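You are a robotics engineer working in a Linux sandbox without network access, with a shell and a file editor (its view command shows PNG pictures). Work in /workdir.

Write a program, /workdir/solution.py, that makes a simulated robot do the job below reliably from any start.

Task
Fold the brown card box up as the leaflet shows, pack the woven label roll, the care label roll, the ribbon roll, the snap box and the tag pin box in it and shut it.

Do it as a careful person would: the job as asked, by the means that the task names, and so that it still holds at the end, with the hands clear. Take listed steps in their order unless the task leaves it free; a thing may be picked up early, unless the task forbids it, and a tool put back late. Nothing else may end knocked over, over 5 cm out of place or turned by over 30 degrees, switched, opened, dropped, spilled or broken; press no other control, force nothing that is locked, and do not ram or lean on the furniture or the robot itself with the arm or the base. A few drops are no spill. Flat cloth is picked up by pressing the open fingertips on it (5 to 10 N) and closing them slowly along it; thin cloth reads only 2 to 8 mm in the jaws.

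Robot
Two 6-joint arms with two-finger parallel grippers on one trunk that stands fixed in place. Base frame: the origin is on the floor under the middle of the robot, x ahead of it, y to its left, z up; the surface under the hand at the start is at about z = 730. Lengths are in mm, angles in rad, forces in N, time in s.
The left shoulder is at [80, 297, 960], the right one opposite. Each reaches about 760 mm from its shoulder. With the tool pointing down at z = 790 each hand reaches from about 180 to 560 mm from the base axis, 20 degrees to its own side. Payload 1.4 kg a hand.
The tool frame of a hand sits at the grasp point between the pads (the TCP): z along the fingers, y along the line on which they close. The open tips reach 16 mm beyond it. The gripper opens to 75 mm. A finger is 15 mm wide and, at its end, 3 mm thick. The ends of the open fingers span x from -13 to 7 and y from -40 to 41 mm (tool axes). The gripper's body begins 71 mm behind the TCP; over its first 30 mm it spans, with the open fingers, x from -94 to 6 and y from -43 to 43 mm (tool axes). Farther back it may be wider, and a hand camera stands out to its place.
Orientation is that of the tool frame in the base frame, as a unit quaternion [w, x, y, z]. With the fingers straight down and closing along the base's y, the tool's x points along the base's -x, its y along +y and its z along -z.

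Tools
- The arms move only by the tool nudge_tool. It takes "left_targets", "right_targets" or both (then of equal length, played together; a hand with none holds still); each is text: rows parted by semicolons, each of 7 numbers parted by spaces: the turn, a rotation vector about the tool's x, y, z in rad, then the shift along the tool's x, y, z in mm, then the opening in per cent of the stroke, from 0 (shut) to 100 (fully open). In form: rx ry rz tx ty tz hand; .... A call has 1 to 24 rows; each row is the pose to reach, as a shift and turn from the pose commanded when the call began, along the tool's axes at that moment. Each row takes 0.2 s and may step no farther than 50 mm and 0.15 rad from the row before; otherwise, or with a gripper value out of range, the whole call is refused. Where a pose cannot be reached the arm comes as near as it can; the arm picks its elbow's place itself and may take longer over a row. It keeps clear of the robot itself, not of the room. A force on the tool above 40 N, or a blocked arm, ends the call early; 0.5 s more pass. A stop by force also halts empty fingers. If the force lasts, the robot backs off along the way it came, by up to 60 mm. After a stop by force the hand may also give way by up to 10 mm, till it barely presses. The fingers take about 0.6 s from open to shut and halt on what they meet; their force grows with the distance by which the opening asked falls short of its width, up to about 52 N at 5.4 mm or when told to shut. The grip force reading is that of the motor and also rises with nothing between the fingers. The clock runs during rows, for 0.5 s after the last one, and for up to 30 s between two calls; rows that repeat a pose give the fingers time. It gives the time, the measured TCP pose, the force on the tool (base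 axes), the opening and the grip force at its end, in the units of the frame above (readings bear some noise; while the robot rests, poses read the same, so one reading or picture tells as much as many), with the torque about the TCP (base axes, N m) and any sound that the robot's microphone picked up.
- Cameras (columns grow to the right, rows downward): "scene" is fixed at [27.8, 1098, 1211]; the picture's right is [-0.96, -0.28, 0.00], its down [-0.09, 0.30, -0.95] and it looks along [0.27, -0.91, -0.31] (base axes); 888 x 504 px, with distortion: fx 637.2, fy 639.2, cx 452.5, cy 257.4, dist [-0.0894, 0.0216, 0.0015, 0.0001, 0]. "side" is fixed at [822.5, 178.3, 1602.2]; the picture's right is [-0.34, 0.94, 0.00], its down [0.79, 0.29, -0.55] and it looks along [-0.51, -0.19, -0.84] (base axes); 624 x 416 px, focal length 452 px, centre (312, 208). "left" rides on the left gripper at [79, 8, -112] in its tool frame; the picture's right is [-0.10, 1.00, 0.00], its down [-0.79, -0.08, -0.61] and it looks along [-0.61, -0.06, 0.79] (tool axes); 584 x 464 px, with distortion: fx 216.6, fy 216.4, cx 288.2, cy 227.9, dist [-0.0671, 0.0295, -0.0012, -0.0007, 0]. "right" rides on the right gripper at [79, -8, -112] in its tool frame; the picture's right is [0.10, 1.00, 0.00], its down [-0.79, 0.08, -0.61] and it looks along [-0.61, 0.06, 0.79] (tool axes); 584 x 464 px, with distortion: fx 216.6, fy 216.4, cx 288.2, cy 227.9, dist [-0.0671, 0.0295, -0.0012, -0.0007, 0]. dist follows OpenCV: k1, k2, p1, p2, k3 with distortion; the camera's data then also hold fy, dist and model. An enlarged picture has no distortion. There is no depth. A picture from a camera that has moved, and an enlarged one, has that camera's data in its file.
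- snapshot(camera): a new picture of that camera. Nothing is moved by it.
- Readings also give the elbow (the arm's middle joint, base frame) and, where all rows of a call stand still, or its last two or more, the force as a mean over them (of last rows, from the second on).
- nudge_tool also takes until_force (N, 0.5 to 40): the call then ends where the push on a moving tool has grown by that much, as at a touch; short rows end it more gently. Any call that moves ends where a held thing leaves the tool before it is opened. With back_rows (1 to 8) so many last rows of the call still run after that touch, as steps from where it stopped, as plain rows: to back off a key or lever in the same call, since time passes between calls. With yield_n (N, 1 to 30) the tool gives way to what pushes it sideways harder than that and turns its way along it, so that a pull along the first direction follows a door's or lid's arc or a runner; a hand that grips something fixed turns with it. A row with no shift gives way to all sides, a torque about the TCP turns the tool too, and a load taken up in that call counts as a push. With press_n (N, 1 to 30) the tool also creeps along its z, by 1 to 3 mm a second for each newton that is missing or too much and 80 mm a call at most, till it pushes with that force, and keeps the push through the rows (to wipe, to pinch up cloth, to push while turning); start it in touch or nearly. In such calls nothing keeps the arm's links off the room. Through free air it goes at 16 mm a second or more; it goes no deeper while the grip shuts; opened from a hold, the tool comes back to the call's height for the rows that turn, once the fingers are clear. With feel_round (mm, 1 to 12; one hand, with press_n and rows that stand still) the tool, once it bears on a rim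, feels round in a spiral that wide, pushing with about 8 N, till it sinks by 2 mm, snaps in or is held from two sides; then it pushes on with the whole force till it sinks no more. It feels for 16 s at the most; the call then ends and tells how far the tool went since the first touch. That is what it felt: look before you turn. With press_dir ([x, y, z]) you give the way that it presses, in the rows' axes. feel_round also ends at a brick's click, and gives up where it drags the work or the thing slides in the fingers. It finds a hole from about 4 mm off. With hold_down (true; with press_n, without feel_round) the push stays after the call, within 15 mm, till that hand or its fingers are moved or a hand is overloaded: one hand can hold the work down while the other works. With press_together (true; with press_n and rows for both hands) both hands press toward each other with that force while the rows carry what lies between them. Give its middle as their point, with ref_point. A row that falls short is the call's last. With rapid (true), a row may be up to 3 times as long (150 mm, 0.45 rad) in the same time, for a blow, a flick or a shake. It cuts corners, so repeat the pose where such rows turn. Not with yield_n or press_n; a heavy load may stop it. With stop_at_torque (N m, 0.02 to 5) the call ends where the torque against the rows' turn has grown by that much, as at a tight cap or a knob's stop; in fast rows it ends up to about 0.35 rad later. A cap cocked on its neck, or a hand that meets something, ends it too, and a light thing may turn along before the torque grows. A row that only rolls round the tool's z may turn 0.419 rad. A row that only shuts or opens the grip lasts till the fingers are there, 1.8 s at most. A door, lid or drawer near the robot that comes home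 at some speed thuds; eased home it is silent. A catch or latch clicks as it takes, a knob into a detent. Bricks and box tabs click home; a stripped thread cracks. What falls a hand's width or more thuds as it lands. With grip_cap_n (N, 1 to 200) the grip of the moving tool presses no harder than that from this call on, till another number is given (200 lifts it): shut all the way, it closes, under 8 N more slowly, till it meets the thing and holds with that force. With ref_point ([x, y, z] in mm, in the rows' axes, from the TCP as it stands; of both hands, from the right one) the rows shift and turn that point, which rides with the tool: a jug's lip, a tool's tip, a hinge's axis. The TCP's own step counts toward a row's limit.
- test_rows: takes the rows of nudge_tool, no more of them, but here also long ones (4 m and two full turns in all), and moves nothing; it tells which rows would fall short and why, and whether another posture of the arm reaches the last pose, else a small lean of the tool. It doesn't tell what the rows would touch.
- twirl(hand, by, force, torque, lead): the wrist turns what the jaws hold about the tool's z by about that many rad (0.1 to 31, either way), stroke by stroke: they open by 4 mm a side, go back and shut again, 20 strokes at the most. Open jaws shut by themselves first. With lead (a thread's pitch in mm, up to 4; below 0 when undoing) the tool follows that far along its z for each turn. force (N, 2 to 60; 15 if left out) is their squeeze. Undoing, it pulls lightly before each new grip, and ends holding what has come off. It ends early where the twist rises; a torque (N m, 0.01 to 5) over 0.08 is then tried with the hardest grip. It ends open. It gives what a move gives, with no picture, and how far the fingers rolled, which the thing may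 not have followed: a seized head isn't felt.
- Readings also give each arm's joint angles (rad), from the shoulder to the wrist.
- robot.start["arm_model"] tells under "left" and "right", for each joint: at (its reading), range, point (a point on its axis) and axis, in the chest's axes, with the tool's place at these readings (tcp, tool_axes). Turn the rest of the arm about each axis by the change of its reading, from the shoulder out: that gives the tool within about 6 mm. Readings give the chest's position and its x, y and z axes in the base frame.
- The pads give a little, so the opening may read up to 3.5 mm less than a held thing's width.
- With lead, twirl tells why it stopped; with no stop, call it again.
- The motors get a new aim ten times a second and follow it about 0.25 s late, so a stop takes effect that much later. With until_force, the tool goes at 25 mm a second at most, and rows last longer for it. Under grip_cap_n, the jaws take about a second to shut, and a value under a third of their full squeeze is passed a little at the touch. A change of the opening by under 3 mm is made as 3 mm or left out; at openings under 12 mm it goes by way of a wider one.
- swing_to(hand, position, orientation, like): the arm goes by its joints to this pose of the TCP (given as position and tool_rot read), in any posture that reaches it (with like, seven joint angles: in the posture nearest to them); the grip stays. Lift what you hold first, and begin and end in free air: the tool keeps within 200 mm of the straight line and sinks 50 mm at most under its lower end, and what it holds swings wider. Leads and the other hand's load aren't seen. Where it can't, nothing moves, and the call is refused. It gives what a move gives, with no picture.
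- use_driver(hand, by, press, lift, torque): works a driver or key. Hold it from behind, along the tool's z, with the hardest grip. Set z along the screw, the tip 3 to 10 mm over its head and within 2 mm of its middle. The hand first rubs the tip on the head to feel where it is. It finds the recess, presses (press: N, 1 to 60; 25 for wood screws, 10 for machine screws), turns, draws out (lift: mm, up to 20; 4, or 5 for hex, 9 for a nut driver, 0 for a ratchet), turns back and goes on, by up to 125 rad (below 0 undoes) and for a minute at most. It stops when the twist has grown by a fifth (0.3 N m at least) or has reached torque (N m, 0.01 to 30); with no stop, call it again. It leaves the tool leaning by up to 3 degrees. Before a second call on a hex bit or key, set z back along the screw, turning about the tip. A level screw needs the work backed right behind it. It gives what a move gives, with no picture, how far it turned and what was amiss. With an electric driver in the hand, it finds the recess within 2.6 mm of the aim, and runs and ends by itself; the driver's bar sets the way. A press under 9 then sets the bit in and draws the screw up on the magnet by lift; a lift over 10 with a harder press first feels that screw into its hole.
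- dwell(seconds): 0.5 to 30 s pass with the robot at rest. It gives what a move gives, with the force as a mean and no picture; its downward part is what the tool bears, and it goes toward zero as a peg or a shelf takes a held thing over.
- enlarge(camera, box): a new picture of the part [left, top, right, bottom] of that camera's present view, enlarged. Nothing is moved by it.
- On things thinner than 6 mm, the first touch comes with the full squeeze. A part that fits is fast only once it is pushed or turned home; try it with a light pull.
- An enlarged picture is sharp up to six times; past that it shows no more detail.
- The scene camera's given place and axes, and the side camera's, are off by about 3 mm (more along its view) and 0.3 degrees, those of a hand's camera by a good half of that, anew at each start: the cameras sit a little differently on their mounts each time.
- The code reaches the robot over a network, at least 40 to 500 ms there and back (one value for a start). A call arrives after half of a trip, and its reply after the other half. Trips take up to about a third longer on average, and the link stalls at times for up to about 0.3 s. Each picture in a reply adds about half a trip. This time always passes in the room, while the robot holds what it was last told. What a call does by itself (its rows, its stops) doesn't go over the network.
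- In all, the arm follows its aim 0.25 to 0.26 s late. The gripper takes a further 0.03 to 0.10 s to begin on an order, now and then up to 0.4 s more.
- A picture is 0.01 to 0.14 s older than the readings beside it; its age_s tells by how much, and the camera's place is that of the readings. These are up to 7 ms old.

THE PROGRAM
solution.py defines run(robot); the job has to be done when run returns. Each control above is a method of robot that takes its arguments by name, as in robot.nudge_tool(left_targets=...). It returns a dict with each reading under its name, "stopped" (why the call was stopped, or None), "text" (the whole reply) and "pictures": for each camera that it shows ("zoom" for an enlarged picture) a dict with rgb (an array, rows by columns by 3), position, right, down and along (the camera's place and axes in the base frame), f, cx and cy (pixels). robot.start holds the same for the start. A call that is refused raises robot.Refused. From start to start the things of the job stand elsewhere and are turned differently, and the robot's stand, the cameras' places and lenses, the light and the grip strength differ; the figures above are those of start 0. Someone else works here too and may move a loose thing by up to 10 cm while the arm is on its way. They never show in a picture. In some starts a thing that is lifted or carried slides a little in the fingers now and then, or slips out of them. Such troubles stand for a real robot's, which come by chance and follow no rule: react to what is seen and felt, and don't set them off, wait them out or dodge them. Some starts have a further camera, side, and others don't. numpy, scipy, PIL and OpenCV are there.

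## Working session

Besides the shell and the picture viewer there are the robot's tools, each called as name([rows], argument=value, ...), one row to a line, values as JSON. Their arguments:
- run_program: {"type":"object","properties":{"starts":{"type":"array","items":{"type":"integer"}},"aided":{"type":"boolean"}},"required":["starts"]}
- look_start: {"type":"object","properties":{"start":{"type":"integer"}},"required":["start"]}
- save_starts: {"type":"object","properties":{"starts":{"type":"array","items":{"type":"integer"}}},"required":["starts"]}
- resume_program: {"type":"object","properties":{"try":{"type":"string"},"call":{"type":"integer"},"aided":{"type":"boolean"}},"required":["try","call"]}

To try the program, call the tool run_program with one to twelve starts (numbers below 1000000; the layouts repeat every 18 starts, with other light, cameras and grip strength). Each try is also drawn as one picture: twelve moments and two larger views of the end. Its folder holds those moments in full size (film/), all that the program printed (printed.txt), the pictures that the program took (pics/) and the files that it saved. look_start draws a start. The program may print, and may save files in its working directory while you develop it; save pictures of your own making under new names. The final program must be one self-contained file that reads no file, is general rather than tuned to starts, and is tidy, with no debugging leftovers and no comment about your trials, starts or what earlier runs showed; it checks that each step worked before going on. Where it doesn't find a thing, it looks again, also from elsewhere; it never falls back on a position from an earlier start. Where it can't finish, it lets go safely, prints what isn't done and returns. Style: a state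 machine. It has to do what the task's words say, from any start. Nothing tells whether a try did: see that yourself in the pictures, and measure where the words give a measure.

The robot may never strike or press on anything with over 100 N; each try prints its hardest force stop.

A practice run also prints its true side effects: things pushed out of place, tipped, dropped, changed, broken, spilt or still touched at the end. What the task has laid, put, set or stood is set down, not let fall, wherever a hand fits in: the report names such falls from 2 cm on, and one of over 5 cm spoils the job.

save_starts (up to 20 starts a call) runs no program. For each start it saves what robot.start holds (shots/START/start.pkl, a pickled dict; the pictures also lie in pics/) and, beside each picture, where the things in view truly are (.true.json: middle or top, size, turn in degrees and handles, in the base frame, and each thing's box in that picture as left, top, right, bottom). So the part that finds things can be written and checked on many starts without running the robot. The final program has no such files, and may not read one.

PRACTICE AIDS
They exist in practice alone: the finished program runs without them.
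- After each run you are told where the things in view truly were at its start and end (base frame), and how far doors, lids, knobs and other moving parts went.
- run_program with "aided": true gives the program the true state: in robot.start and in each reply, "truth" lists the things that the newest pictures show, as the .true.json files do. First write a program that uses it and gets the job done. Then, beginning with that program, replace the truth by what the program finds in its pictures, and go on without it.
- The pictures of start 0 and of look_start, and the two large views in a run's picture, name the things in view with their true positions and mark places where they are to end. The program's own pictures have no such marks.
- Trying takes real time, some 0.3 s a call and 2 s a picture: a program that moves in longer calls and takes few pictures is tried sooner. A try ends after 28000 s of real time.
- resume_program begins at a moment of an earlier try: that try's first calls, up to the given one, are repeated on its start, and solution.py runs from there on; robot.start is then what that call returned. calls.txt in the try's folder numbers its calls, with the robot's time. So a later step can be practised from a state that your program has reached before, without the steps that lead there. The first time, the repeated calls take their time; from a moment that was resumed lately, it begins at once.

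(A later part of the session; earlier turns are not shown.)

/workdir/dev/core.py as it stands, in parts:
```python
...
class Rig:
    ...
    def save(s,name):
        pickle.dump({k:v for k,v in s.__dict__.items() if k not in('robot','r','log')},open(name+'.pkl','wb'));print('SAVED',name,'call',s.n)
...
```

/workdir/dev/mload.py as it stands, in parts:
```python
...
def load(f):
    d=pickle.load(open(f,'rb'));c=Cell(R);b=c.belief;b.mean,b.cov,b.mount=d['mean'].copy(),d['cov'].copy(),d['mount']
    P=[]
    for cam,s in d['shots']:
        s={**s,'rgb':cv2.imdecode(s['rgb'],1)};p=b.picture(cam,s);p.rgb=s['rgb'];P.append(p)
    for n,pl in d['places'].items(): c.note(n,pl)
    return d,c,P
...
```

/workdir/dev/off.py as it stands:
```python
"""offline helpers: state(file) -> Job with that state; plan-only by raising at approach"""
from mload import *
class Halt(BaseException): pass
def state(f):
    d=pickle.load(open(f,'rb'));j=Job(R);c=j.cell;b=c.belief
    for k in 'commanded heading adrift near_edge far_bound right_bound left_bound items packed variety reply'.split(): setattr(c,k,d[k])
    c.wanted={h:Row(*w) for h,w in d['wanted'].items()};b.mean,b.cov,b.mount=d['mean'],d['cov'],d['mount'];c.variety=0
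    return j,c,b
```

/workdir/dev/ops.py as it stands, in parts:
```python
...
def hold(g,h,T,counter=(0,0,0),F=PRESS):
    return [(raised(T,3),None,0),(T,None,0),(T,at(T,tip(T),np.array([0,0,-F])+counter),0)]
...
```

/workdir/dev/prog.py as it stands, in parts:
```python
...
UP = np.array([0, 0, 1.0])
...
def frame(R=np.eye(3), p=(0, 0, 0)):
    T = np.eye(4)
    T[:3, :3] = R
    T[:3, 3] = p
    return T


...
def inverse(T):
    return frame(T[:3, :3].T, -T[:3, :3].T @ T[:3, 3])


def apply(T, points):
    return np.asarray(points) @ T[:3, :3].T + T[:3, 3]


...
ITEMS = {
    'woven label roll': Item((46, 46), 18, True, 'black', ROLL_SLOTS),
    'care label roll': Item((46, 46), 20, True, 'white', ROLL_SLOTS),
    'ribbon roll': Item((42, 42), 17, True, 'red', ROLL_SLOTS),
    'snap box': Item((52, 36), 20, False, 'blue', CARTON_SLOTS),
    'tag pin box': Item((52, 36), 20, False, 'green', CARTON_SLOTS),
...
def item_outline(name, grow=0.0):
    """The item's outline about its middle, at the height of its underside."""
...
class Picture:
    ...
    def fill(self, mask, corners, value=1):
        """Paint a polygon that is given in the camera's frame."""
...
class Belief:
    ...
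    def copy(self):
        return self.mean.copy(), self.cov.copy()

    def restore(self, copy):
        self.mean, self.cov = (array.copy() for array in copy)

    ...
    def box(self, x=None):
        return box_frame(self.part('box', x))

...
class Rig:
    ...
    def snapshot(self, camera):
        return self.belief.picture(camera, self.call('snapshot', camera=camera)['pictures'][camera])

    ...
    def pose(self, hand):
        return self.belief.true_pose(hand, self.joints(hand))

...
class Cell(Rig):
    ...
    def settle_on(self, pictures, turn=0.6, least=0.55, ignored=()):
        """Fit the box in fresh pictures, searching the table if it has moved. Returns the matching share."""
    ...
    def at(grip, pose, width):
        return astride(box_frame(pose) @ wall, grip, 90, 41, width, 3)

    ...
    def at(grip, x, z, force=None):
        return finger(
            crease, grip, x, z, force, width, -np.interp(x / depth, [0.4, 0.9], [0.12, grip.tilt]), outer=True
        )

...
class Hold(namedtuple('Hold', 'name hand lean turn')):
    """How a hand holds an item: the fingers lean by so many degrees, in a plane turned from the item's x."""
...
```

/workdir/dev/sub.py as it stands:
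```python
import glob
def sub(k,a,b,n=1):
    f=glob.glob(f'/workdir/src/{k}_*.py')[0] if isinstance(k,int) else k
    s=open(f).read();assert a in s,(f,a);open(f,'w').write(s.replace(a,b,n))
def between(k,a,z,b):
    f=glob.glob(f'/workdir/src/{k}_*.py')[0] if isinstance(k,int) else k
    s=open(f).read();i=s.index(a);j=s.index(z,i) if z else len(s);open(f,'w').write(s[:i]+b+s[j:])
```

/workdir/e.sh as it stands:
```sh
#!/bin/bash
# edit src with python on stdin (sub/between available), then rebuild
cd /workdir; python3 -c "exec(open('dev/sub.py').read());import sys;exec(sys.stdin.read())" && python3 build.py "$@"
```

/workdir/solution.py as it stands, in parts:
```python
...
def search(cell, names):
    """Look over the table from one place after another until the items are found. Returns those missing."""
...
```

```bash
cd /workdir && cp -r src v/src21 && ./e.sh dev calls=1500 <<'EOF'
sub(5,"""    def look(self,*hands):""","""    def snapshot(self,camera):
        \"\"\"A picture in which the part that a held item hides counts neither for nor against the box.\"\"\"
        picture=super().snapshot(camera)
        if self.hold and self.hold.hand==camera:
            name=self.hold.name;place=inverse(self.hold.at(frame(),0).pose@self.belief.mount[camera])
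            for z in np.linspace(-3,ITEMS[name].height+3,6): picture.fill(picture.free,apply(place,item_outline(name,4)+z*UP),0)
        return picture
    def look(self,*hands):""")
EOF
cat dev/mload.py | head -8; cat > dev/heldmask.py <<'EOF'
from off import *
import json
from PIL import Image
def shot(f):
    d=json.load(open(f+'.json'));d['rgb']=np.array(Image.open(f+'.png').convert('RGB'));return d
outs=[]
for pk,pics in (('0625',['682','687']),('0630',['692']),('0664',['713'])):
  for p in pics:
    f=f'/workdir/runs/159_start153/s{pk}.pkl';j,c,b=state(f);d=pickle.load(open(f,'rb'))
    h=d['hold'] or ('care label roll','left',31,5.76)
    s=shot(f'/workdir/runs/159_start153/pics/{p}_left');c.call=lambda *a,**k:{'pictures':{'left':s}}
    res=[]
    for hold in(None,Hold(*h)):
        c.hold=hold;keep=b.copy();P=c.snapshot('left');res.append(round(c.settle_on([P]),2));b.restore(keep)
    print(p,h,res);im=s['rgb'].copy();im[P.free<0.5]=im[P.free<0.5]//2+np.uint8([100,0,100]);outs.append(np.r_[s['rgb'],im])
Image.fromarray(np.concatenate(outs[::3],1)).save('/tmp/a.png')
EOF
cd dev && python3 heldmask.py
```

```text
3643 lines; long: []
import pickle,glob,sys,os,time
sys.path.insert(0,'/workdir/dev')
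from prog import *
import prog
AB=lambda n:''.join(w[0] for w in n.split()) if ' ' in n else n
START=pickle.load(open('/workdir/shots/0/start.pkl','rb'))
class R: start=START
def load(f):
682 ('care label roll', 'left', 31, np.float64(0.0)) [np.float64(0.53), np.float64(0.7)]
687 ('care label roll', 'left', 31, np.float64(0.0)) [np.float64(0.49), np.float64(0.65)]
692 ('care label roll', 'left', 31, np.float64(0.0)) [np.float64(0.51), np.float64(0.67)]
713 ('care label roll', 'left', 31, 5.76) [np.float64(0.59), np.float64(0.68)]
```

View /tmp/a.png

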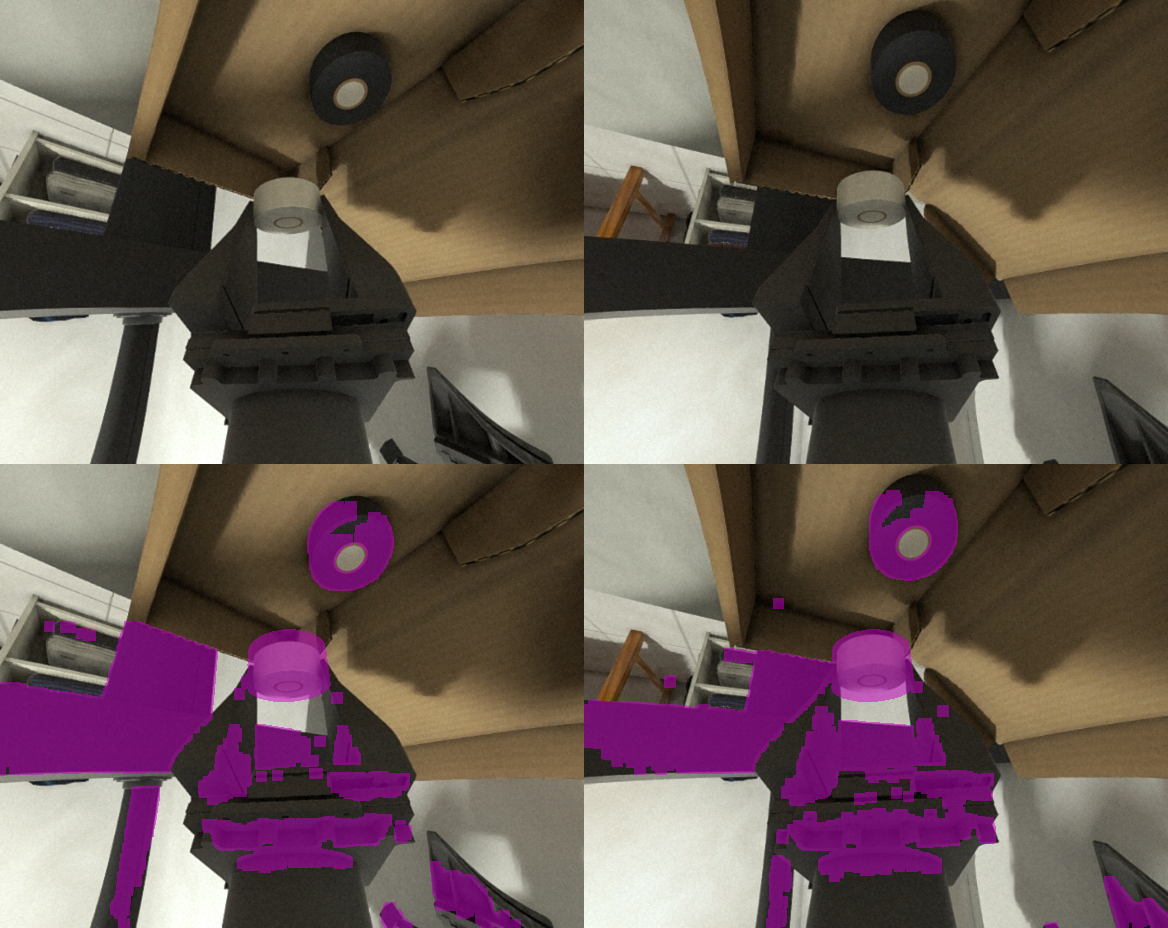

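```bash
cd /workdir && timeout 400 python3 dev/dry.py 3 2>&1 | tail -3; python3 build.py final && python3 - <<'EOF'
import ast,re
s=open('/workdir/solution.py').read();t=ast.parse(s)
print(len(s.splitlines()),'lines; max',max(map(len,s.splitlines())))
print([l for l in s.splitlines() if re.search(r'\b(open\(|pickle|truth|trial|start \d|debug|TODO|runs/)',l)])
print([l.strip() for l in s.splitlines() if 'print(' in l]);print([l for l in s.splitlines() if re.match(r'(import|from) ',l)])
EOF
cp solution.py v/checkpoint4.py; cp -r src v/src21b
```

```text
AttributeError: 'P' object has no attribute 'fill'

== 3: calls 363 rows 2443 pics 96 cpu 36 edge 242
3505 lines; long: []
3505 lines; max 110
[]
["print(f'{self.state.__name__}: {trouble}')", 'print(', "print('The box is folded, packed and shut.')"]
['import re', 'from collections import Counter, namedtuple', 'from contextlib import suppress', 'from functools import cached_property', 'from itertools import product', 'import cv2', 'import numpy as np', 'from scipy.spatial import KDTree', 'from scipy.spatial.distance import cdist', 'from scipy.spatial.transform import Rotation']
```

```bash
cd /workdir && grep -n "class P\b\|class P:" -A2 dev/dry.py | cut -c1-200; sed -i -E 's/^(\s*)class P:\s*pass/\1class P:\n\1    free=None\n\1    def fill(s,*a): pass/' dev/dry.py; grep -n "class P" -A3 dev/dry.py | cut -c1-200; grep -n "def snapshot" -A12 solution.py | tail -16
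```

```text
20:class P:
21-    joints=None;camera='scene';reported=frame(p=[400,0,1000])
22-def snapshot(s,c): s.robot.pics+=1;p=P();p.camera=c;return p
20:class P:
21-    joints=None;camera='scene';reported=frame(p=[400,0,1000])
22-def snapshot(s,c): s.robot.pics+=1;p=P();p.camera=c;return p
23-Rig.snapshot=snapshot
1073-    def pose(self, hand):
1074-        return self.belief.true_pose(hand, self.joints(hand))
--
1622:    def snapshot(self, camera):
1623-        """A picture in which the part that a held item hides counts neither for nor against the box."""
1624-        picture = super().snapshot(camera)
1625-        if self.hold and self.hold.hand == camera:
1626-            name = self.hold.name
1627-            place = inverse(self.hold.at(frame(), 0).pose @ self.belief.mount[camera])
1628-            for z in np.linspace(-3, ITEMS[name].height + 3, 6):
1629-                picture.fill(picture.free, apply(place, item_outline(name, 4) + z * UP), 0)
1630-        return picture
1631-
1632-    def look(self, *hands):
1633-        """Check the box's pose with hovering hands' cameras just before they go down."""
1634-        before = self.belief.box()
```

run_program(starts=[214,215,216,217,218,219,220,221,222,223,224,225])

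```text
start 214: the program ran to its end; ended at 1267 s after 701 calls; force stops 0; side effects: none; picture: runs/160_start214/film.png
truly, at the start (base frame, mm): brown card box middle [380.0, -93.0, 731.0], turned -159.0 degrees; woven label roll middle [539.0, -385.0, 739.0], turned 155.0 degrees; brown card box inside top [381.0, -94.0, 733.0], turned -159.0 degrees; care label roll middle [660.0, -175.0, 740.0], turned -3.0 degrees; ribbon roll middle [645.0, -274.0, 738.0], turned 28.0 degrees; snap box middle [578.0, -12.0, 740.0], turned 2.0 degrees; tag pin box middle [659.0, 33.0, 740.0], turned -177.0 degrees; thread reel middle [415.0, 420.0, 757.0], turned 90.0 degrees; spare label bundle middle [335.0, 422.0, 742.0], turned -84.0 degrees; brown card box right lid wing middle [343.0, -296.0, 731.0], turned to 0.0 degrees (shut 90.0, open 0.0); brown card box lid flap middle [472.0, -328.0, 731.0], turned to 0.0 degrees (shut 90.0, open 0.0); brown card box lid middle [443.0, -254.0, 731.0], turned to -0.0 degrees (shut 90.0, open 0.0); small square tray middle [370.0, 310.0, 741.0], turned -90.0 degrees; brown card box right back ear middle [301.0, -218.0, 731.0], turned to 0.0 degrees (shut 90.0, open 0.0); brown card box back wall middle [412.0, -176.0, 731.0], turned to -0.0 degrees (shut 90.0, open 0.0); folded yellow t-shirt middle [575.0, 350.0, 761.0], turned -89.0 degrees
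truly, at the end (base frame, mm): brown card box middle [376.0, 23.0, 731.0], turned -179.0 degrees; woven label roll middle [375.0, -6.0, 742.0], turned -173.0 degrees; brown card box inside top [376.0, 22.0, 733.0], turned -179.0 degrees; care label roll middle [433.0, -10.0, 743.0], turned -45.0 degrees; ribbon roll middle [323.0, -2.0, 741.0], turned -46.0 degrees; snap box middle [335.0, 51.0, 743.0], turned 0.0 degrees; tag pin box middle [412.0, 48.0, 743.0], turned 179.0 degrees; small square tray middle [370.0, 310.0, 741.0], turned -90.0 degrees; spare label bundle middle [335.0, 422.0, 742.0], turned -84.0 degrees; thread reel middle [415.0, 420.0, 757.0], turned 90.0 degrees; brown card box wall top middle [375.0, 87.0, 777.0], turned to 88.4 degrees (shut 90.0, open 0.0); brown card box right front ear middle [307.0, 86.0, 754.0], turned to 89.6 degrees (shut 90.0, open 0.0); brown card box front wall middle [375.0, 90.0, 754.0], turned to 89.4 degrees (shut 90.0, open 0.0); brown card box inner wall middle [375.0, 83.0, 755.0], turned to 90.9 degrees (shut 90.0, open 0.0); brown card box lid flap middle [375.0, 79.0, 752.0], turned to 83.7 degrees (shut 90.0, open 0.0); brown card box left front ear middle [443.0, 88.0, 754.0], turned to 89.6 degrees (shut 90.0, open 0.0)
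truly, parts that move: brown card box right lid wing turns from 90 (shut) to 0 (open) degrees: 0 at the start, 0 to 172 on the way, 90 at the end; brown card box lid flap turns from 90 (shut) to 0 (open) degrees: 0 at the start, 0 to 108.2 on the way, 83.7 at the end; brown card box lid turns from 90 (shut) to 0 (open) degrees: -0 at the start, -5.2 to 95.6 on the way, 95.6 at the end; brown card box right back ear turns from 90 (shut) to 0 (open) degrees: 0 at the start, -78.8 to 166.3 on the way, 89.4 at the end; brown card box back wall turns from 90 (shut) to 0 (open) degrees: -0 at the start, -1.5 to 90.6 on the way, 87.4 at the end; brown card box left front ear turns from 90 (shut) to 0 (open) degrees: -0 at the start, -32 to 163.9 on the way, 89.6 at the end; brown card box front wall turns from 90 (shut) to 0 (open) degrees: -0 at the start, -0.3 to 90.7 on the way, 89.4 at the end; brown card box wall top turns from 90 (shut) to 0 (open) degrees: -0 at the start, -0.2 to 98.8 on the way, 88.4 at the end
The box is folded, packed and shut.

start 215: the program ran to its end; ended at 1121 s after 669 calls; force stops 0; side effects: none; picture: runs/160_start215/film.png
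truly, at the start (base frame, mm): brown card box middle [355.0, 145.0, 731.0], turned 142.0 degrees; woven label roll middle [613.0, -75.0, 739.0], turned -128.0 degrees; brown card box inside top [354.0, 143.0, 733.0], turned 142.0 degrees; care label roll middle [530.0, -44.0, 740.0], turned -51.0 degrees; ribbon roll middle [609.0, 67.0, 738.0], turned 117.0 degrees; snap box middle [645.0, 278.0, 740.0], turned -101.0 degrees; tag pin box middle [503.0, 312.0, 740.0], turned -7.0 degrees; brown card box wall top middle [426.0, 235.0, 731.0], turned to -0.0 degrees (shut 90.0, open 0.0); brown card box inner wall middle [441.0, 255.0, 731.0], turned to -0.0 degrees (shut 90.0, open 0.0); brown card box front wall middle [410.0, 215.0, 731.0], turned to -0.0 degrees (shut 90.0, open 0.0); brown card box right front ear middle [317.0, 290.0, 731.0], turned to -0.0 degrees (shut 90.0, open 0.0); brown card box right side middle [261.0, 218.0, 731.0], turned to 0.0 degrees (shut 90.0, open 0.0); brown card box left front ear middle [505.0, 144.0, 731.0], turned to -0.0 degrees (shut 90.0, open 0.0); brown card box left side middle [449.0, 71.0, 731.0], turned to 0.0 degrees (shut 90.0, open 0.0); small square tray middle [320.0, 460.0, 741.0], turned -90.0 degrees; brown card box back wall middle [300.0, 74.0, 731.0], turned to -0.0 degrees (shut 90.0, open 0.0)
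truly, at the end (base frame, mm): brown card box middle [388.0, 28.0, 731.0], turned -176.0 degrees; woven label roll middle [388.0, -1.0, 742.0], turned -139.0 degrees; brown card box inside top [388.0, 26.0, 733.0], turned -176.0 degrees; care label roll middle [334.0, -1.0, 743.0], turned -63.0 degrees; ribbon roll middle [444.0, 9.0, 741.0], turned 121.0 degrees; snap box middle [344.0, 55.0, 743.0], turned -173.0 degrees; tag pin box middle [421.0, 57.0, 743.0], turned 4.0 degrees; small square tray middle [320.0, 460.0, 741.0], turned -90.0 degrees; brown card box wall top middle [384.0, 91.0, 777.0], turned to 88.5 degrees (shut 90.0, open 0.0); brown card box right front ear middle [316.0, 87.0, 754.0], turned to 89.6 degrees (shut 90.0, open 0.0); thread reel middle [365.0, 570.0, 757.0], turned 90.0 degrees; brown card box front wall middle [384.0, 95.0, 754.0], turned to 89.3 degrees (shut 90.0, open 0.0); spare label bundle middle [285.0, 572.0, 742.0], turned -84.0 degrees; brown card box inner wall middle [384.0, 88.0, 755.0], turned to 90.6 degrees (shut 90.0, open 0.0); brown card box lid flap middle [384.0, 83.0, 753.0], turned to 84.4 degrees (shut 90.0, open 0.0); brown card box left front ear middle [452.0, 96.0, 754.0], turned to 89.6 degrees (shut 90.0, open 0.0)
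truly, parts that move: brown card box wall top turns from 90 (shut) to 0 (open) degrees: -0 at the start, -0.3 to 98.8 on the way, 88.5 at the end; brown card box inner wall turns from 90 (shut) to 0 (open) degrees: -0 at the start, -0.3 to 110.7 on the way, 90.6 at the end; brown card box front wall turns from 90 (shut) to 0 (open) degrees: -0 at the start, -0.1 to 91.2 on the way, 89.3 at the end; brown card box right front ear turns from 90 (shut) to 0 (open) degrees: -0 at the start, -78.8 to 168.8 on the way, 89.6 at the end; brown card box right side turns from 90 (shut) to 0 (open) degrees: 0 at the start, 0 to 161.3 on the way, 90.5 at the end; brown card box left front ear turns from 90 (shut) to 0 (open) degrees: -0 at the start, -24.3 to 162.8 on the way, 89.6 at the end; brown card box left side turns from 90 (shut) to 0 (open) degrees: 0 at the start, 0 to 147.9 on the way, 90.1 at the end; brown card box back wall turns from 90 (shut) to 0 (open) degrees: -0 at the start, -1.5 to 90.6 on the way, 87.4 at the end
The box is folded, packed and shut.

start 216: the program ran to its end; ended at 1177 s after 674 calls; force stops 0; side effects: none; picture: runs/160_start216/film.png
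truly, at the start (base frame, mm): brown card box middle [298.0, 76.0, 731.0], turned 165.0 degrees; woven label roll middle [548.0, 106.0, 739.0], turned 156.0 degrees; brown card box inside top [297.0, 74.0, 733.0], turned 165.0 degrees; care label roll middle [503.0, 11.0, 740.0], turned -30.0 degrees; ribbon roll middle [464.0, 189.0, 738.0], turned -179.0 degrees; snap box middle [585.0, -54.0, 740.0], turned 93.0 degrees; tag pin box middle [476.0, 308.0, 740.0], turned 46.0 degrees; brown card box inner wall middle [333.0, 212.0, 731.0], turned to 0.0 degrees (shut 90.0, open 0.0); brown card box wall top middle [326.0, 187.0, 731.0], turned to -0.0 degrees (shut 90.0, open 0.0); brown card box front wall middle [320.0, 162.0, 731.0], turned to -0.0 degrees (shut 90.0, open 0.0); brown card box right front ear middle [205.0, 195.0, 731.0], turned to -0.0 degrees (shut 90.0, open 0.0); brown card box left front ear middle [436.0, 135.0, 731.0], turned to -0.0 degrees (shut 90.0, open 0.0); brown card box right side middle [182.0, 106.0, 731.0], turned to 0.0 degrees (shut 90.0, open 0.0); brown card box left side middle [413.0, 46.0, 731.0], turned to 0.0 degrees (shut 90.0, open 0.0); brown card box lid flap middle [234.0, -169.0, 731.0], turned to 0.0 degrees (shut 90.0, open 0.0); small square tray middle [270.0, 460.0, 741.0], turned -90.0 degrees
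truly, at the end (base frame, mm): brown card box middle [377.0, 26.0, 731.0], turned -176.0 degrees; woven label roll middle [319.0, -2.0, 742.0], turned 130.0 degrees; brown card box inside top [377.0, 25.0, 733.0], turned -176.0 degrees; care label roll middle [374.0, 2.0, 743.0], turned -41.0 degrees; ribbon roll middle [431.0, 7.0, 741.0], turned 156.0 degrees; snap box middle [333.0, 46.0, 743.0], turned -177.0 degrees; tag pin box middle [411.0, 56.0, 743.0], turned 4.0 degrees; small square tray middle [270.0, 460.0, 741.0], turned -90.0 degrees; brown card box wall top middle [372.0, 90.0, 777.0], turned to 88.3 degrees (shut 90.0, open 0.0); brown card box right front ear middle [304.0, 85.0, 754.0], turned to 89.6 degrees (shut 90.0, open 0.0); folded yellow t-shirt middle [475.0, 501.0, 761.0], turned -89.0 degrees; brown card box front wall middle [372.0, 93.0, 754.0], turned to 89.3 degrees (shut 90.0, open 0.0); brown card box inner wall middle [373.0, 86.0, 755.0], turned to 90.8 degrees (shut 90.0, open 0.0); brown card box lid flap middle [373.0, 81.0, 752.0], turned to 83.9 degrees (shut 90.0, open 0.0); folded yellow t-shirt middle [485.0, 505.0, 740.0], turned -91.0 degrees; brown card box left front ear middle [440.0, 94.0, 754.0], turned to 89.6 degrees (shut 90.0, open 0.0)
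truly, parts that move: brown card box inner wall turns from 90 (shut) to 0 (open) degrees: 0 at the start, -0.2 to 107.2 on the way, 90.8 at the end; brown card box wall top turns from 90 (shut) to 0 (open) degrees: -0 at the start, -0.2 to 98.9 on the way, 88.3 at the end; brown card box front wall turns from 90 (shut) to 0 (open) degrees: -0 at the start, -0.2 to 90.8 on the way, 89.3 at the end; brown card box right front ear turns from 90 (shut) to 0 (open) degrees: -0 at the start, -28.1 to 169.6 on the way, 89.6 at the end; brown card box left front ear turns from 90 (shut) to 0 (open) degrees: -0 at the start, -25.4 to 158 on the way, 89.6 at the end; brown card box right side turns from 90 (shut) to 0 (open) degrees: 0 at the start, 0 to 149.7 on the way, 89.5 at the end; brown card box left side turns from 90 (shut) to 0 (open) degrees: 0 at the start, 0 to 148.4 on the way, 89.2 at the end; brown card box lid flap turns from 90 (shut) to 0 (open) degrees: 0 at the start, 0 to 118 on the way, 83.9 at the end
cover: a pose was out of reach
The box is folded, packed and shut.

start 217: the program ran to its end; ended at 1364 s after 752 calls; force stops 0; side effects: none; picture: runs/160_start217/film.png
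truly, at the start (base frame, mm): brown card box middle [360.0, 204.0, 731.0], turned 172.0 degrees; woven label roll middle [483.0, -118.0, 739.0], turned -84.0 degrees; brown card box inside top [359.0, 202.0, 733.0], turned 172.0 degrees; care label roll middle [565.0, -11.0, 740.0], turned 88.0 degrees; ribbon roll middle [514.0, 71.0, 738.0], turned -3.0 degrees; snap box middle [567.0, 251.0, 740.0], turned -143.0 degrees; tag pin box middle [640.0, 373.0, 740.0], turned 1.0 degrees; brown card box right front ear middle [255.0, 312.0, 731.0], turned to -0.0 degrees (shut 90.0, open 0.0); brown card box right side middle [242.0, 221.0, 731.0], turned to 0.0 degrees (shut 90.0, open 0.0); brown card box front wall middle [373.0, 292.0, 731.0], turned to -0.0 degrees (shut 90.0, open 0.0); brown card box wall top middle [377.0, 318.0, 731.0], turned to -0.0 degrees (shut 90.0, open 0.0); brown card box lid flap middle [323.0, -46.0, 731.0], turned to 0.0 degrees (shut 90.0, open 0.0); brown card box inner wall middle [380.0, 343.0, 731.0], turned to 0.0 degrees (shut 90.0, open 0.0); brown card box lid middle [334.0, 32.0, 731.0], turned to -0.0 degrees (shut 90.0, open 0.0); brown card box right lid wing middle [226.0, 46.0, 731.0], turned to 0.0 degrees (shut 90.0, open 0.0); brown card box right back ear middle [229.0, 133.0, 731.0], turned to 0.0 degrees (shut 90.0, open 0.0)
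truly, at the end (base frame, mm): brown card box middle [389.0, 27.0, 731.0], turned -176.0 degrees; brown card box inside top [389.0, 25.0, 733.0], turned -176.0 degrees; care label roll middle [388.0, -4.0, 743.0], turned 78.0 degrees; ribbon roll middle [444.0, 6.0, 741.0], turned 180.0 degrees; snap box middle [346.0, 51.0, 743.0], turned -177.0 degrees; tag pin box middle [423.0, 56.0, 743.0], turned -177.0 degrees; small square tray middle [320.0, 510.0, 741.0], turned -90.0 degrees; brown card box wall top middle [385.0, 90.0, 777.0], turned to 88.2 degrees (shut 90.0, open 0.0); brown card box right front ear middle [317.0, 86.0, 754.0], turned to 89.6 degrees (shut 90.0, open 0.0); brown card box front wall middle [385.0, 94.0, 754.0], turned to 89.4 degrees (shut 90.0, open 0.0); brown card box inner wall middle [385.0, 87.0, 755.0], turned to 91.3 degrees (shut 90.0, open 0.0); brown card box lid flap middle [386.0, 82.0, 752.0], turned to 83.5 degrees (shut 90.0, open 0.0); brown card box left front ear middle [453.0, 94.0, 754.0], turned to 89.6 degrees (shut 90.0, open 0.0); brown card box right back ear middle [322.0, -41.0, 754.0], turned to 89.4 degrees (shut 90.0, open 0.0); thread reel middle [365.0, 620.0, 757.0], turned 90.0 degrees; spare label bundle middle [285.0, 622.0, 742.0], turned -84.0 degrees
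truly, parts that move: brown card box right front ear turns from 90 (shut) to 0 (open) degrees: -0 at the start, -25.8 to 159.5 on the way, 89.6 at the end; brown card box right side turns from 90 (shut) to 0 (open) degrees: 0 at the start, 0 to 148.6 on the way, 90.3 at the end; brown card box front wall turns from 90 (shut) to 0 (open) degrees: -0 at the start, -0.2 to 92 on the way, 89.4 at the end; brown card box wall top turns from 90 (shut) to 0 (open) degrees: -0 at the start, -0.6 to 98.4 on the way, 88.2 at the end; brown card box lid flap turns from 90 (shut) to 0 (open) degrees: 0 at the start, 0 to 110.2 on the way, 83.5 at the end; brown card box inner wall turns from 90 (shut) to 0 (open) degrees: 0 at the start, -0.5 to 111.9 on the way, 91.3 at the end; brown card box lid turns from 90 (shut) to 0 (open) degrees: -0 at the start, -2.6 to 95.6 on the way, 95.6 at the end; brown card box right lid wing turns from 90 (shut) to 0 (open) degrees: 0 at the start, 0 to 172 on the way, 89.5 at the end
The box is folded, packed and shut.

start 218: the program ran to its end; ended at 1213 s after 703 calls; force stops 0; side effects: none; picture: runs/160_start218/film.png
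truly, at the start (base frame, mm): brown card box middle [383.0, 56.0, 731.0], turned 179.0 degrees; woven label roll middle [649.0, -163.0, 739.0], turned -44.0 degrees; brown card box inside top [383.0, 54.0, 733.0], turned 179.0 degrees; care label roll middle [672.0, -25.0, 740.0], turned 43.0 degrees; ribbon roll middle [595.0, 93.0, 738.0], turned 7.0 degrees; snap box middle [587.0, 339.0, 740.0], turned -136.0 degrees; tag pin box middle [645.0, 163.0, 740.0], turned 81.0 degrees; brown card box right back ear middle [262.0, -30.0, 731.0], turned to 0.0 degrees (shut 90.0, open 0.0); brown card box right lid wing middle [270.0, -117.0, 731.0], turned to 0.0 degrees (shut 90.0, open 0.0); brown card box right front ear middle [266.0, 151.0, 731.0], turned to -0.0 degrees (shut 90.0, open 0.0); brown card box front wall middle [385.0, 145.0, 731.0], turned to -0.0 degrees (shut 90.0, open 0.0); brown card box wall top middle [386.0, 171.0, 731.0], turned to -0.0 degrees (shut 90.0, open 0.0); brown card box inner wall middle [386.0, 197.0, 731.0], turned to 0.0 degrees (shut 90.0, open 0.0); brown card box right side middle [264.0, 59.0, 731.0], turned to 0.0 degrees (shut 90.0, open 0.0); brown card box back wall middle [381.0, -33.0, 731.0], turned to -0.0 degrees (shut 90.0, open 0.0); brown card box lid middle [379.0, -117.0, 731.0], turned to -0.0 degrees (shut 90.0, open 0.0)
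truly, at the end (base frame, mm): brown card box middle [383.0, 23.0, 731.0], turned -177.0 degrees; woven label roll middle [385.0, -2.0, 742.0], turned -25.0 degrees; brown card box inside top [383.0, 21.0, 733.0], turned -177.0 degrees; care label roll middle [327.0, -4.0, 743.0], turned 31.0 degrees; ribbon roll middle [438.0, 2.0, 741.0], turned -5.0 degrees; snap box middle [342.0, 49.0, 743.0], turned -179.0 degrees; tag pin box middle [415.0, 53.0, 743.0], turned 3.0 degrees; small square tray middle [370.0, 460.0, 741.0], turned -90.0 degrees; brown card box wall top middle [379.0, 86.0, 777.0], turned to 89.2 degrees (shut 90.0, open 0.0); brown card box right front ear middle [311.0, 83.0, 754.0], turned to 89.6 degrees (shut 90.0, open 0.0); spare label bundle middle [335.0, 572.0, 742.0], turned -84.0 degrees; brown card box front wall middle [379.0, 90.0, 754.0], turned to 89.3 degrees (shut 90.0, open 0.0); brown card box inner wall middle [379.0, 83.0, 755.0], turned to 89.9 degrees (shut 90.0, open 0.0); thread reel middle [415.0, 570.0, 757.0], turned 90.0 degrees; brown card box lid flap middle [380.0, 78.0, 753.0], turned to 84.3 degrees (shut 90.0, open 0.0); brown card box right back ear middle [315.0, -44.0, 754.0], turned to 89.4 degrees (shut 90.0, open 0.0)
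truly, parts that move: brown card box right back ear turns from 90 (shut) to 0 (open) degrees: 0 at the start, -27.3 to 167 on the way, 89.4 at the end; brown card box right lid wing turns from 90 (shut) to 0 (open) degrees: 0 at the start, 0 to 172 on the way, 89.7 at the end; brown card box right front ear turns from 90 (shut) to 0 (open) degrees: -0 at the start, -27.1 to 171.7 on the way, 89.6 at the end; brown card box front wall turns from 90 (shut) to 0 (open) degrees: -0 at the start, -0.2 to 91.1 on the way, 89.3 at the end; brown card box wall top turns from 90 (shut) to 0 (open) degrees: -0 at the start, -0.1 to 98.9 on the way, 89.2 at the end; brown card box inner wall turns from 90 (shut) to 0 (open) degrees: 0 at the start, -0.7 to 110.5 on the way, 89.9 at the end; brown card box right side turns from 90 (shut) to 0 (open) degrees: 0 at the start, 0 to 149.1 on the way, 90 at the end; brown card box back wall turns from 90 (shut) to 0 (open) degrees: -0 at the start, -1.7 to 90.6 on the way, 87.4 at the end
pack: the snap box is not where it was
The box is folded, packed and shut.

start 219: the program ran to its end; ended at 1416 s after 829 calls; force stops 0; side effects: none; picture: runs/160_start219/film.png
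truly, at the start (base frame, mm): brown card box middle [426.0, -85.0, 731.0], turned 166.0 degrees; woven label roll middle [621.0, -258.0, 739.0], turned 13.0 degrees; brown card box inside top [426.0, -86.0, 733.0], turned 166.0 degrees; care label roll middle [639.0, -140.0, 740.0], turned 100.0 degrees; ribbon roll middle [678.0, 53.0, 738.0], turned -177.0 degrees; snap box middle [488.0, 138.0, 740.0], turned -102.0 degrees; tag pin box middle [638.0, -40.0, 740.0], turned -68.0 degrees; spare label bundle middle [335.0, 472.0, 742.0], turned -84.0 degrees; thread reel middle [415.0, 470.0, 757.0], turned 90.0 degrees; small square tray middle [370.0, 360.0, 741.0], turned -90.0 degrees; brown card box right lid wing middle [278.0, -229.0, 731.0], turned to 0.0 degrees (shut 90.0, open 0.0); brown card box lid middle [384.0, -253.0, 731.0], turned to -0.0 degrees (shut 90.0, open 0.0); brown card box right back ear middle [289.0, -142.0, 731.0], turned to 0.0 degrees (shut 90.0, open 0.0); brown card box back wall middle [405.0, -171.0, 731.0], turned to -0.0 degrees (shut 90.0, open 0.0); brown card box lid flap middle [365.0, -330.0, 731.0], turned to 0.0 degrees (shut 90.0, open 0.0); brown card box right side middle [311.0, -56.0, 731.0], turned to 0.0 degrees (shut 90.0, open 0.0)
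truly, at the end (base frame, mm): brown card box middle [379.0, 24.0, 731.0], turned -176.0 degrees; woven label roll middle [378.0, -6.0, 742.0], turned 47.0 degrees; brown card box inside top [380.0, 22.0, 733.0], turned -176.0 degrees; care label roll middle [436.0, 1.0, 743.0], turned 44.0 degrees; ribbon roll middle [324.0, -5.0, 741.0], turned 81.0 degrees; snap box middle [338.0, 48.0, 743.0], turned -178.0 degrees; tag pin box middle [416.0, 51.0, 743.0], turned 4.0 degrees; small square tray middle [370.0, 360.0, 741.0], turned -90.0 degrees; spare label bundle middle [335.0, 472.0, 742.0], turned -84.0 degrees; thread reel middle [415.0, 470.0, 757.0], turned 90.0 degrees; brown card box wall top middle [375.0, 87.0, 777.0], turned to 87.1 degrees (shut 90.0, open 0.0); brown card box right front ear middle [307.0, 83.0, 754.0], turned to 89.6 degrees (shut 90.0, open 0.0); brown card box front wall middle [375.0, 91.0, 754.0], turned to 89.4 degrees (shut 90.0, open 0.0); brown card box inner wall middle [376.0, 84.0, 755.0], turned to 92.3 degrees (shut 90.0, open 0.0); brown card box lid flap middle [376.0, 79.0, 752.0], turned to 83.5 degrees (shut 90.0, open 0.0); brown card box left front ear middle [443.0, 91.0, 754.0], turned to 89.6 degrees (shut 90.0, open 0.0)
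truly, parts that move: brown card box right lid wing turns from 90 (shut) to 0 (open) degrees: 0 at the start, 0 to 172 on the way, 89.6 at the end; brown card box lid turns from 90 (shut) to 0 (open) degrees: -0 at the start, -4.5 to 95.6 on the way, 95.6 at the end; brown card box right back ear turns from 90 (shut) to 0 (open) degrees: 0 at the start, -78.9 to 171.9 on the way, 89.4 at the end; brown card box back wall turns from 90 (shut) to 0 (open) degrees: -0 at the start, -1.3 to 90.6 on the way, 87.4 at the end; brown card box lid flap turns from 90 (shut) to 0 (open) degrees: 0 at the start, 0 to 112.1 on the way, 83.5 at the end; brown card box right side turns from 90 (shut) to 0 (open) degrees: 0 at the start, 0 to 161.3 on the way, 89.2 at the end; brown card box wall top turns from 90 (shut) to 0 (open) degrees: -0 at the start, -0.2 to 98.7 on the way, 87.1 at the end; brown card box inner wall turns from 90 (shut) to 0 (open) degrees: 0 at the start, -0.7 to 111.9 on the way, 92.3 at the end
pack: the tag pin box has moved
pack: the tag pin box has moved
pack: the tag pin box has moved
pack: the tag pin box has moved
The box is folded, packed and shut.

start 220: the program ran to its end; ended at 1261 s after 667 calls; force stops 0; side effects: none; picture: runs/160_start220/film.png
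truly, at the start (base frame, mm): brown card box middle [379.0, 28.0, 731.0], turned 177.0 degrees; woven label roll middle [491.0, -284.0, 739.0], turned 12.0 degrees; brown card box inside top [379.0, 26.0, 733.0], turned 177.0 degrees; care label roll middle [602.0, -163.0, 740.0], turned -83.0 degrees; ribbon roll middle [576.0, 24.0, 738.0], turned -171.0 degrees; snap box middle [693.0, 242.0, 740.0], turned 122.0 degrees; tag pin box middle [600.0, 123.0, 740.0], turned -125.0 degrees; spare label bundle middle [335.0, 522.0, 742.0], turned -84.0 degrees; small square tray middle [370.0, 410.0, 741.0], turned -90.0 degrees; thread reel middle [415.0, 520.0, 757.0], turned 90.0 degrees; brown card box lid flap middle [367.0, -225.0, 731.0], turned to 0.0 degrees (shut 90.0, open 0.0); folded yellow t-shirt middle [575.0, 450.0, 761.0], turned -89.0 degrees; brown card box right lid wing middle [262.0, -143.0, 731.0], turned to 0.0 degrees (shut 90.0, open 0.0); folded yellow t-shirt middle [585.0, 454.0, 740.0], turned -91.0 degrees; brown card box lid middle [371.0, -146.0, 731.0], turned to -0.0 degrees (shut 90.0, open 0.0); brown card box inner wall middle [386.0, 168.0, 731.0], turned to 0.0 degrees (shut 90.0, open 0.0)
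truly, at the end (base frame, mm): brown card box middle [383.0, 27.0, 731.0], turned -175.0 degrees; woven label roll middle [330.0, -5.0, 742.0], turned 61.0 degrees; brown card box inside top [383.0, 25.0, 733.0], turned -175.0 degrees; care label roll middle [385.0, -4.0, 743.0], turned -110.0 degrees; ribbon roll middle [437.0, 8.0, 741.0], turned -144.0 degrees; snap box middle [339.0, 54.0, 743.0], turned 8.0 degrees; tag pin box middle [413.0, 61.0, 743.0], turned -175.0 degrees; small square tray middle [370.0, 410.0, 741.0], turned -90.0 degrees; spare label bundle middle [335.0, 522.0, 742.0], turned -84.0 degrees; thread reel middle [415.0, 520.0, 757.0], turned 90.0 degrees; brown card box wall top middle [378.0, 90.0, 777.0], turned to 88.4 degrees (shut 90.0, open 0.0); brown card box right front ear middle [310.0, 84.0, 754.0], turned to 89.6 degrees (shut 90.0, open 0.0); brown card box front wall middle [377.0, 93.0, 754.0], turned to 89.4 degrees (shut 90.0, open 0.0); brown card box inner wall middle [378.0, 86.0, 755.0], turned to 90.8 degrees (shut 90.0, open 0.0); brown card box lid flap middle [378.0, 82.0, 752.0], turned to 83.8 degrees (shut 90.0, open 0.0); brown card box left front ear middle [445.0, 96.0, 754.0], turned to 89.6 degrees (shut 90.0, open 0.0)
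truly, parts that move: brown card box lid flap turns from 90 (shut) to 0 (open) degrees: 0 at the start, 0 to 118.1 on the way, 83.8 at the end; brown card box right lid wing turns from 90 (shut) to 0 (open) degrees: 0 at the start, 0 to 172 on the way, 89.5 at the end; brown card box lid turns from 90 (shut) to 0 (open) degrees: -0 at the start, -4.1 to 95.6 on the way, 95.6 at the end; brown card box inner wall turns from 90 (shut) to 0 (open) degrees: 0 at the start, -0.4 to 110.6 on the way, 90.8 at the end; brown card box wall top turns from 90 (shut) to 0 (open) degrees: -0 at the start, -0.1 to 98.9 on the way, 88.4 at the end; brown card box front wall turns from 90 (shut) to 0 (open) degrees: -0 at the start, -0.2 to 90.9 on the way, 89.4 at the end; brown card box back wall turns from 90 (shut) to 0 (open) degrees: -0 at the start, -1.5 to 90.6 on the way, 87.4 at the end; brown card box left front ear turns from 90 (shut) to 0 (open) degrees: -0 at the start, -26 to 161.9 on the way, 89.6 at the end
pack: stopped: stopped in row 7 (right hand): the held thing left the tool; the commanded pose is now the measured one
The box is folded, packed and shut.

start 221: the program ran to its end; ended at 1345 s after 731 calls; force stops 0; side effects: none; picture: runs/160_start221/film.png
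truly, at the start (base frame, mm): brown card box middle [327.0, 156.0, 731.0], turned 165.0 degrees; woven label roll middle [448.0, -174.0, 739.0], turned -93.0 degrees; brown card box inside top [327.0, 154.0, 733.0], turned 165.0 degrees; care label roll middle [504.0, -13.0, 740.0], turned 75.0 degrees; ribbon roll middle [549.0, 77.0, 738.0], turned 100.0 degrees; snap box middle [524.0, 168.0, 740.0], turned 53.0 degrees; tag pin box middle [537.0, 280.0, 740.0], turned 174.0 degrees; brown card box front wall middle [350.0, 242.0, 731.0], turned to -0.0 degrees (shut 90.0, open 0.0); brown card box wall top middle [356.0, 267.0, 731.0], turned to -0.0 degrees (shut 90.0, open 0.0); brown card box inner wall middle [363.0, 292.0, 731.0], turned to 0.0 degrees (shut 90.0, open 0.0); brown card box right front ear middle [235.0, 275.0, 731.0], turned to -0.0 degrees (shut 90.0, open 0.0); brown card box right side middle [212.0, 186.0, 731.0], turned to 0.0 degrees (shut 90.0, open 0.0); brown card box left front ear middle [465.0, 214.0, 731.0], turned to -0.0 degrees (shut 90.0, open 0.0); brown card box left side middle [442.0, 126.0, 731.0], turned to 0.0 degrees (shut 90.0, open 0.0); brown card box back wall middle [304.0, 70.0, 731.0], turned to -0.0 degrees (shut 90.0, open 0.0); brown card box lid flap middle [263.0, -89.0, 731.0], turned to 0.0 degrees (shut 90.0, open 0.0)
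truly, at the end (base frame, mm): brown card box middle [391.0, 36.0, 731.0], turned -175.0 degrees; woven label roll middle [335.0, 5.0, 742.0], turned -59.0 degrees; brown card box inside top [391.0, 34.0, 733.0], turned -175.0 degrees; care label roll middle [391.0, 6.0, 743.0], turned 94.0 degrees; ribbon roll middle [446.0, 13.0, 741.0], turned 42.0 degrees; snap box middle [350.0, 54.0, 743.0], turned -175.0 degrees; tag pin box middle [424.0, 69.0, 743.0], turned 5.0 degrees; small square tray middle [270.0, 510.0, 741.0], turned -90.0 degrees; brown card box wall top middle [386.0, 99.0, 777.0], turned to 88.7 degrees (shut 90.0, open 0.0); brown card box right front ear middle [318.0, 93.0, 754.0], turned to 89.6 degrees (shut 90.0, open 0.0); brown card box front wall middle [386.0, 103.0, 754.0], turned to 89.3 degrees (shut 90.0, open 0.0); brown card box inner wall middle [386.0, 95.0, 755.0], turned to 90.4 degrees (shut 90.0, open 0.0); brown card box lid flap middle [386.0, 91.0, 752.0], turned to 83.9 degrees (shut 90.0, open 0.0); brown card box left front ear middle [453.0, 105.0, 754.0], turned to 89.6 degrees (shut 90.0, open 0.0); folded yellow t-shirt middle [475.0, 551.0, 761.0], turned -89.0 degrees; thread reel middle [315.0, 620.0, 757.0], turned 90.0 degrees
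truly, parts that move: brown card box front wall turns from 90 (shut) to 0 (open) degrees: -0 at the start, -0.2 to 90.7 on the way, 89.3 at the end; brown card box wall top turns from 90 (shut) to 0 (open) degrees: -0 at the start, -0.5 to 98.8 on the way, 88.7 at the end; brown card box inner wall turns from 90 (shut) to 0 (open) degrees: 0 at the start, -0.5 to 111.4 on the way, 90.4 at the end; brown card box right front ear turns from 90 (shut) to 0 (open) degrees: -0 at the start, -78.8 to 160 on the way, 89.6 at the end; brown card box right side turns from 90 (shut) to 0 (open) degrees: 0 at the start, 0 to 161.2 on the way, 90.5 at the end; brown card box left front ear turns from 90 (shut) to 0 (open) degrees: -0 at the start, -31.8 to 159.4 on the way, 89.6 at the end; brown card box left side turns from 90 (shut) to 0 (open) degrees: 0 at the start, 0 to 150.4 on the way, 90.2 at the end; brown card box back wall turns from 90 (shut) to 0 (open) degrees: -0 at the start, -1.3 to 90.7 on the way, 87.4 at the end
The box is folded, packed and shut.

start 222: the program ran to its end; ended at 1325 s after 731 calls; force stops 0; side effects: none; picture: runs/160_start222/film.png
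truly, at the start (base frame, mm): brown card box middle [326.0, 84.0, 731.0], turned 149.0 degrees; woven label roll middle [503.0, -229.0, 739.0], turned -2.0 degrees; brown card box inside top [325.0, 82.0, 733.0], turned 149.0 degrees; care label roll middle [425.0, -132.0, 740.0], turned 92.0 degrees; ribbon roll middle [532.0, -12.0, 738.0], turned 151.0 degrees; snap box middle [551.0, 72.0, 740.0], turned 71.0 degrees; tag pin box middle [546.0, 265.0, 740.0], turned -179.0 degrees; brown card box left lid wing middle [330.0, -123.0, 731.0], turned to 0.0 degrees (shut 90.0, open 0.0); brown card box lid middle [238.0, -65.0, 731.0], turned to -0.0 degrees (shut 90.0, open 0.0); brown card box left back ear middle [383.0, -53.0, 731.0], turned to 0.0 degrees (shut 90.0, open 0.0); brown card box right side middle [224.0, 144.0, 731.0], turned to 0.0 degrees (shut 90.0, open 0.0); brown card box right front ear middle [271.0, 223.0, 731.0], turned to -0.0 degrees (shut 90.0, open 0.0); brown card box front wall middle [372.0, 160.0, 731.0], turned to -0.0 degrees (shut 90.0, open 0.0); brown card box lid flap middle [197.0, -134.0, 731.0], turned to 0.0 degrees (shut 90.0, open 0.0); brown card box wall top middle [385.0, 183.0, 731.0], turned to -0.0 degrees (shut 90.0, open 0.0); brown card box back wall middle [281.0, 7.0, 731.0], turned to -0.0 degrees (shut 90.0, open 0.0)
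truly, at the end (base frame, mm): brown card box middle [378.0, 33.0, 731.0], turned -176.0 degrees; woven label roll middle [324.0, 6.0, 742.0], turned 17.0 degrees; brown card box inside top [378.0, 31.0, 733.0], turned -176.0 degrees; care label roll middle [378.0, 6.0, 743.0], turned 96.0 degrees; ribbon roll middle [435.0, 8.0, 741.0], turned 91.0 degrees; snap box middle [336.0, 61.0, 743.0], turned 4.0 degrees; tag pin box middle [412.0, 60.0, 743.0], turned -177.0 degrees; small square tray middle [270.0, 410.0, 741.0], turned -90.0 degrees; thread reel middle [315.0, 520.0, 757.0], turned 90.0 degrees; folded yellow t-shirt middle [475.0, 450.0, 761.0], turned -89.0 degrees; brown card box wall top middle [374.0, 96.0, 777.0], turned to 88.8 degrees (shut 90.0, open 0.0); brown card box right front ear middle [306.0, 92.0, 753.0], turned to 89.6 degrees (shut 90.0, open 0.0); folded yellow t-shirt middle [485.0, 454.0, 740.0], turned -91.0 degrees; brown card box front wall middle [373.0, 99.0, 754.0], turned to 89.3 degrees (shut 90.0, open 0.0); brown card box inner wall middle [374.0, 92.0, 755.0], turned to 90.3 degrees (shut 90.0, open 0.0); brown card box lid flap middle [374.0, 88.0, 752.0], turned to 83.9 degrees (shut 90.0, open 0.0)
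truly, parts that move: brown card box left lid wing turns from 90 (shut) to 0 (open) degrees: 0 at the start, -0.1 to 172 on the way, 96.6 at the end; brown card box lid turns from 90 (shut) to 0 (open) degrees: -0 at the start, -2.9 to 95.6 on the way, 95.6 at the end; brown card box left back ear turns from 90 (shut) to 0 (open) degrees: 0 at the start, -10.5 to 161.9 on the way, 89.4 at the end; brown card box right side turns from 90 (shut) to 0 (open) degrees: 0 at the start, 0 to 161.2 on the way, 91.2 at the end; brown card box right front ear turns from 90 (shut) to 0 (open) degrees: -0 at the start, -78.8 to 163.6 on the way, 89.6 at the end; brown card box front wall turns from 90 (shut) to 0 (open) degrees: -0 at the start, -0.2 to 90.9 on the way, 89.3 at the end; brown card box lid flap turns from 90 (shut) to 0 (open) degrees: 0 at the start, 0 to 113.4 on the way, 83.9 at the end; brown card box wall top turns from 90 (shut) to 0 (open) degrees: -0 at the start, -0.2 to 99.1 on the way, 88.8 at the end
The box is folded, packed and shut.

start 223: the program ran to its end; ended at 1214 s after 689 calls; force stops 0; side effects: none; picture: runs/160_start223/film.png
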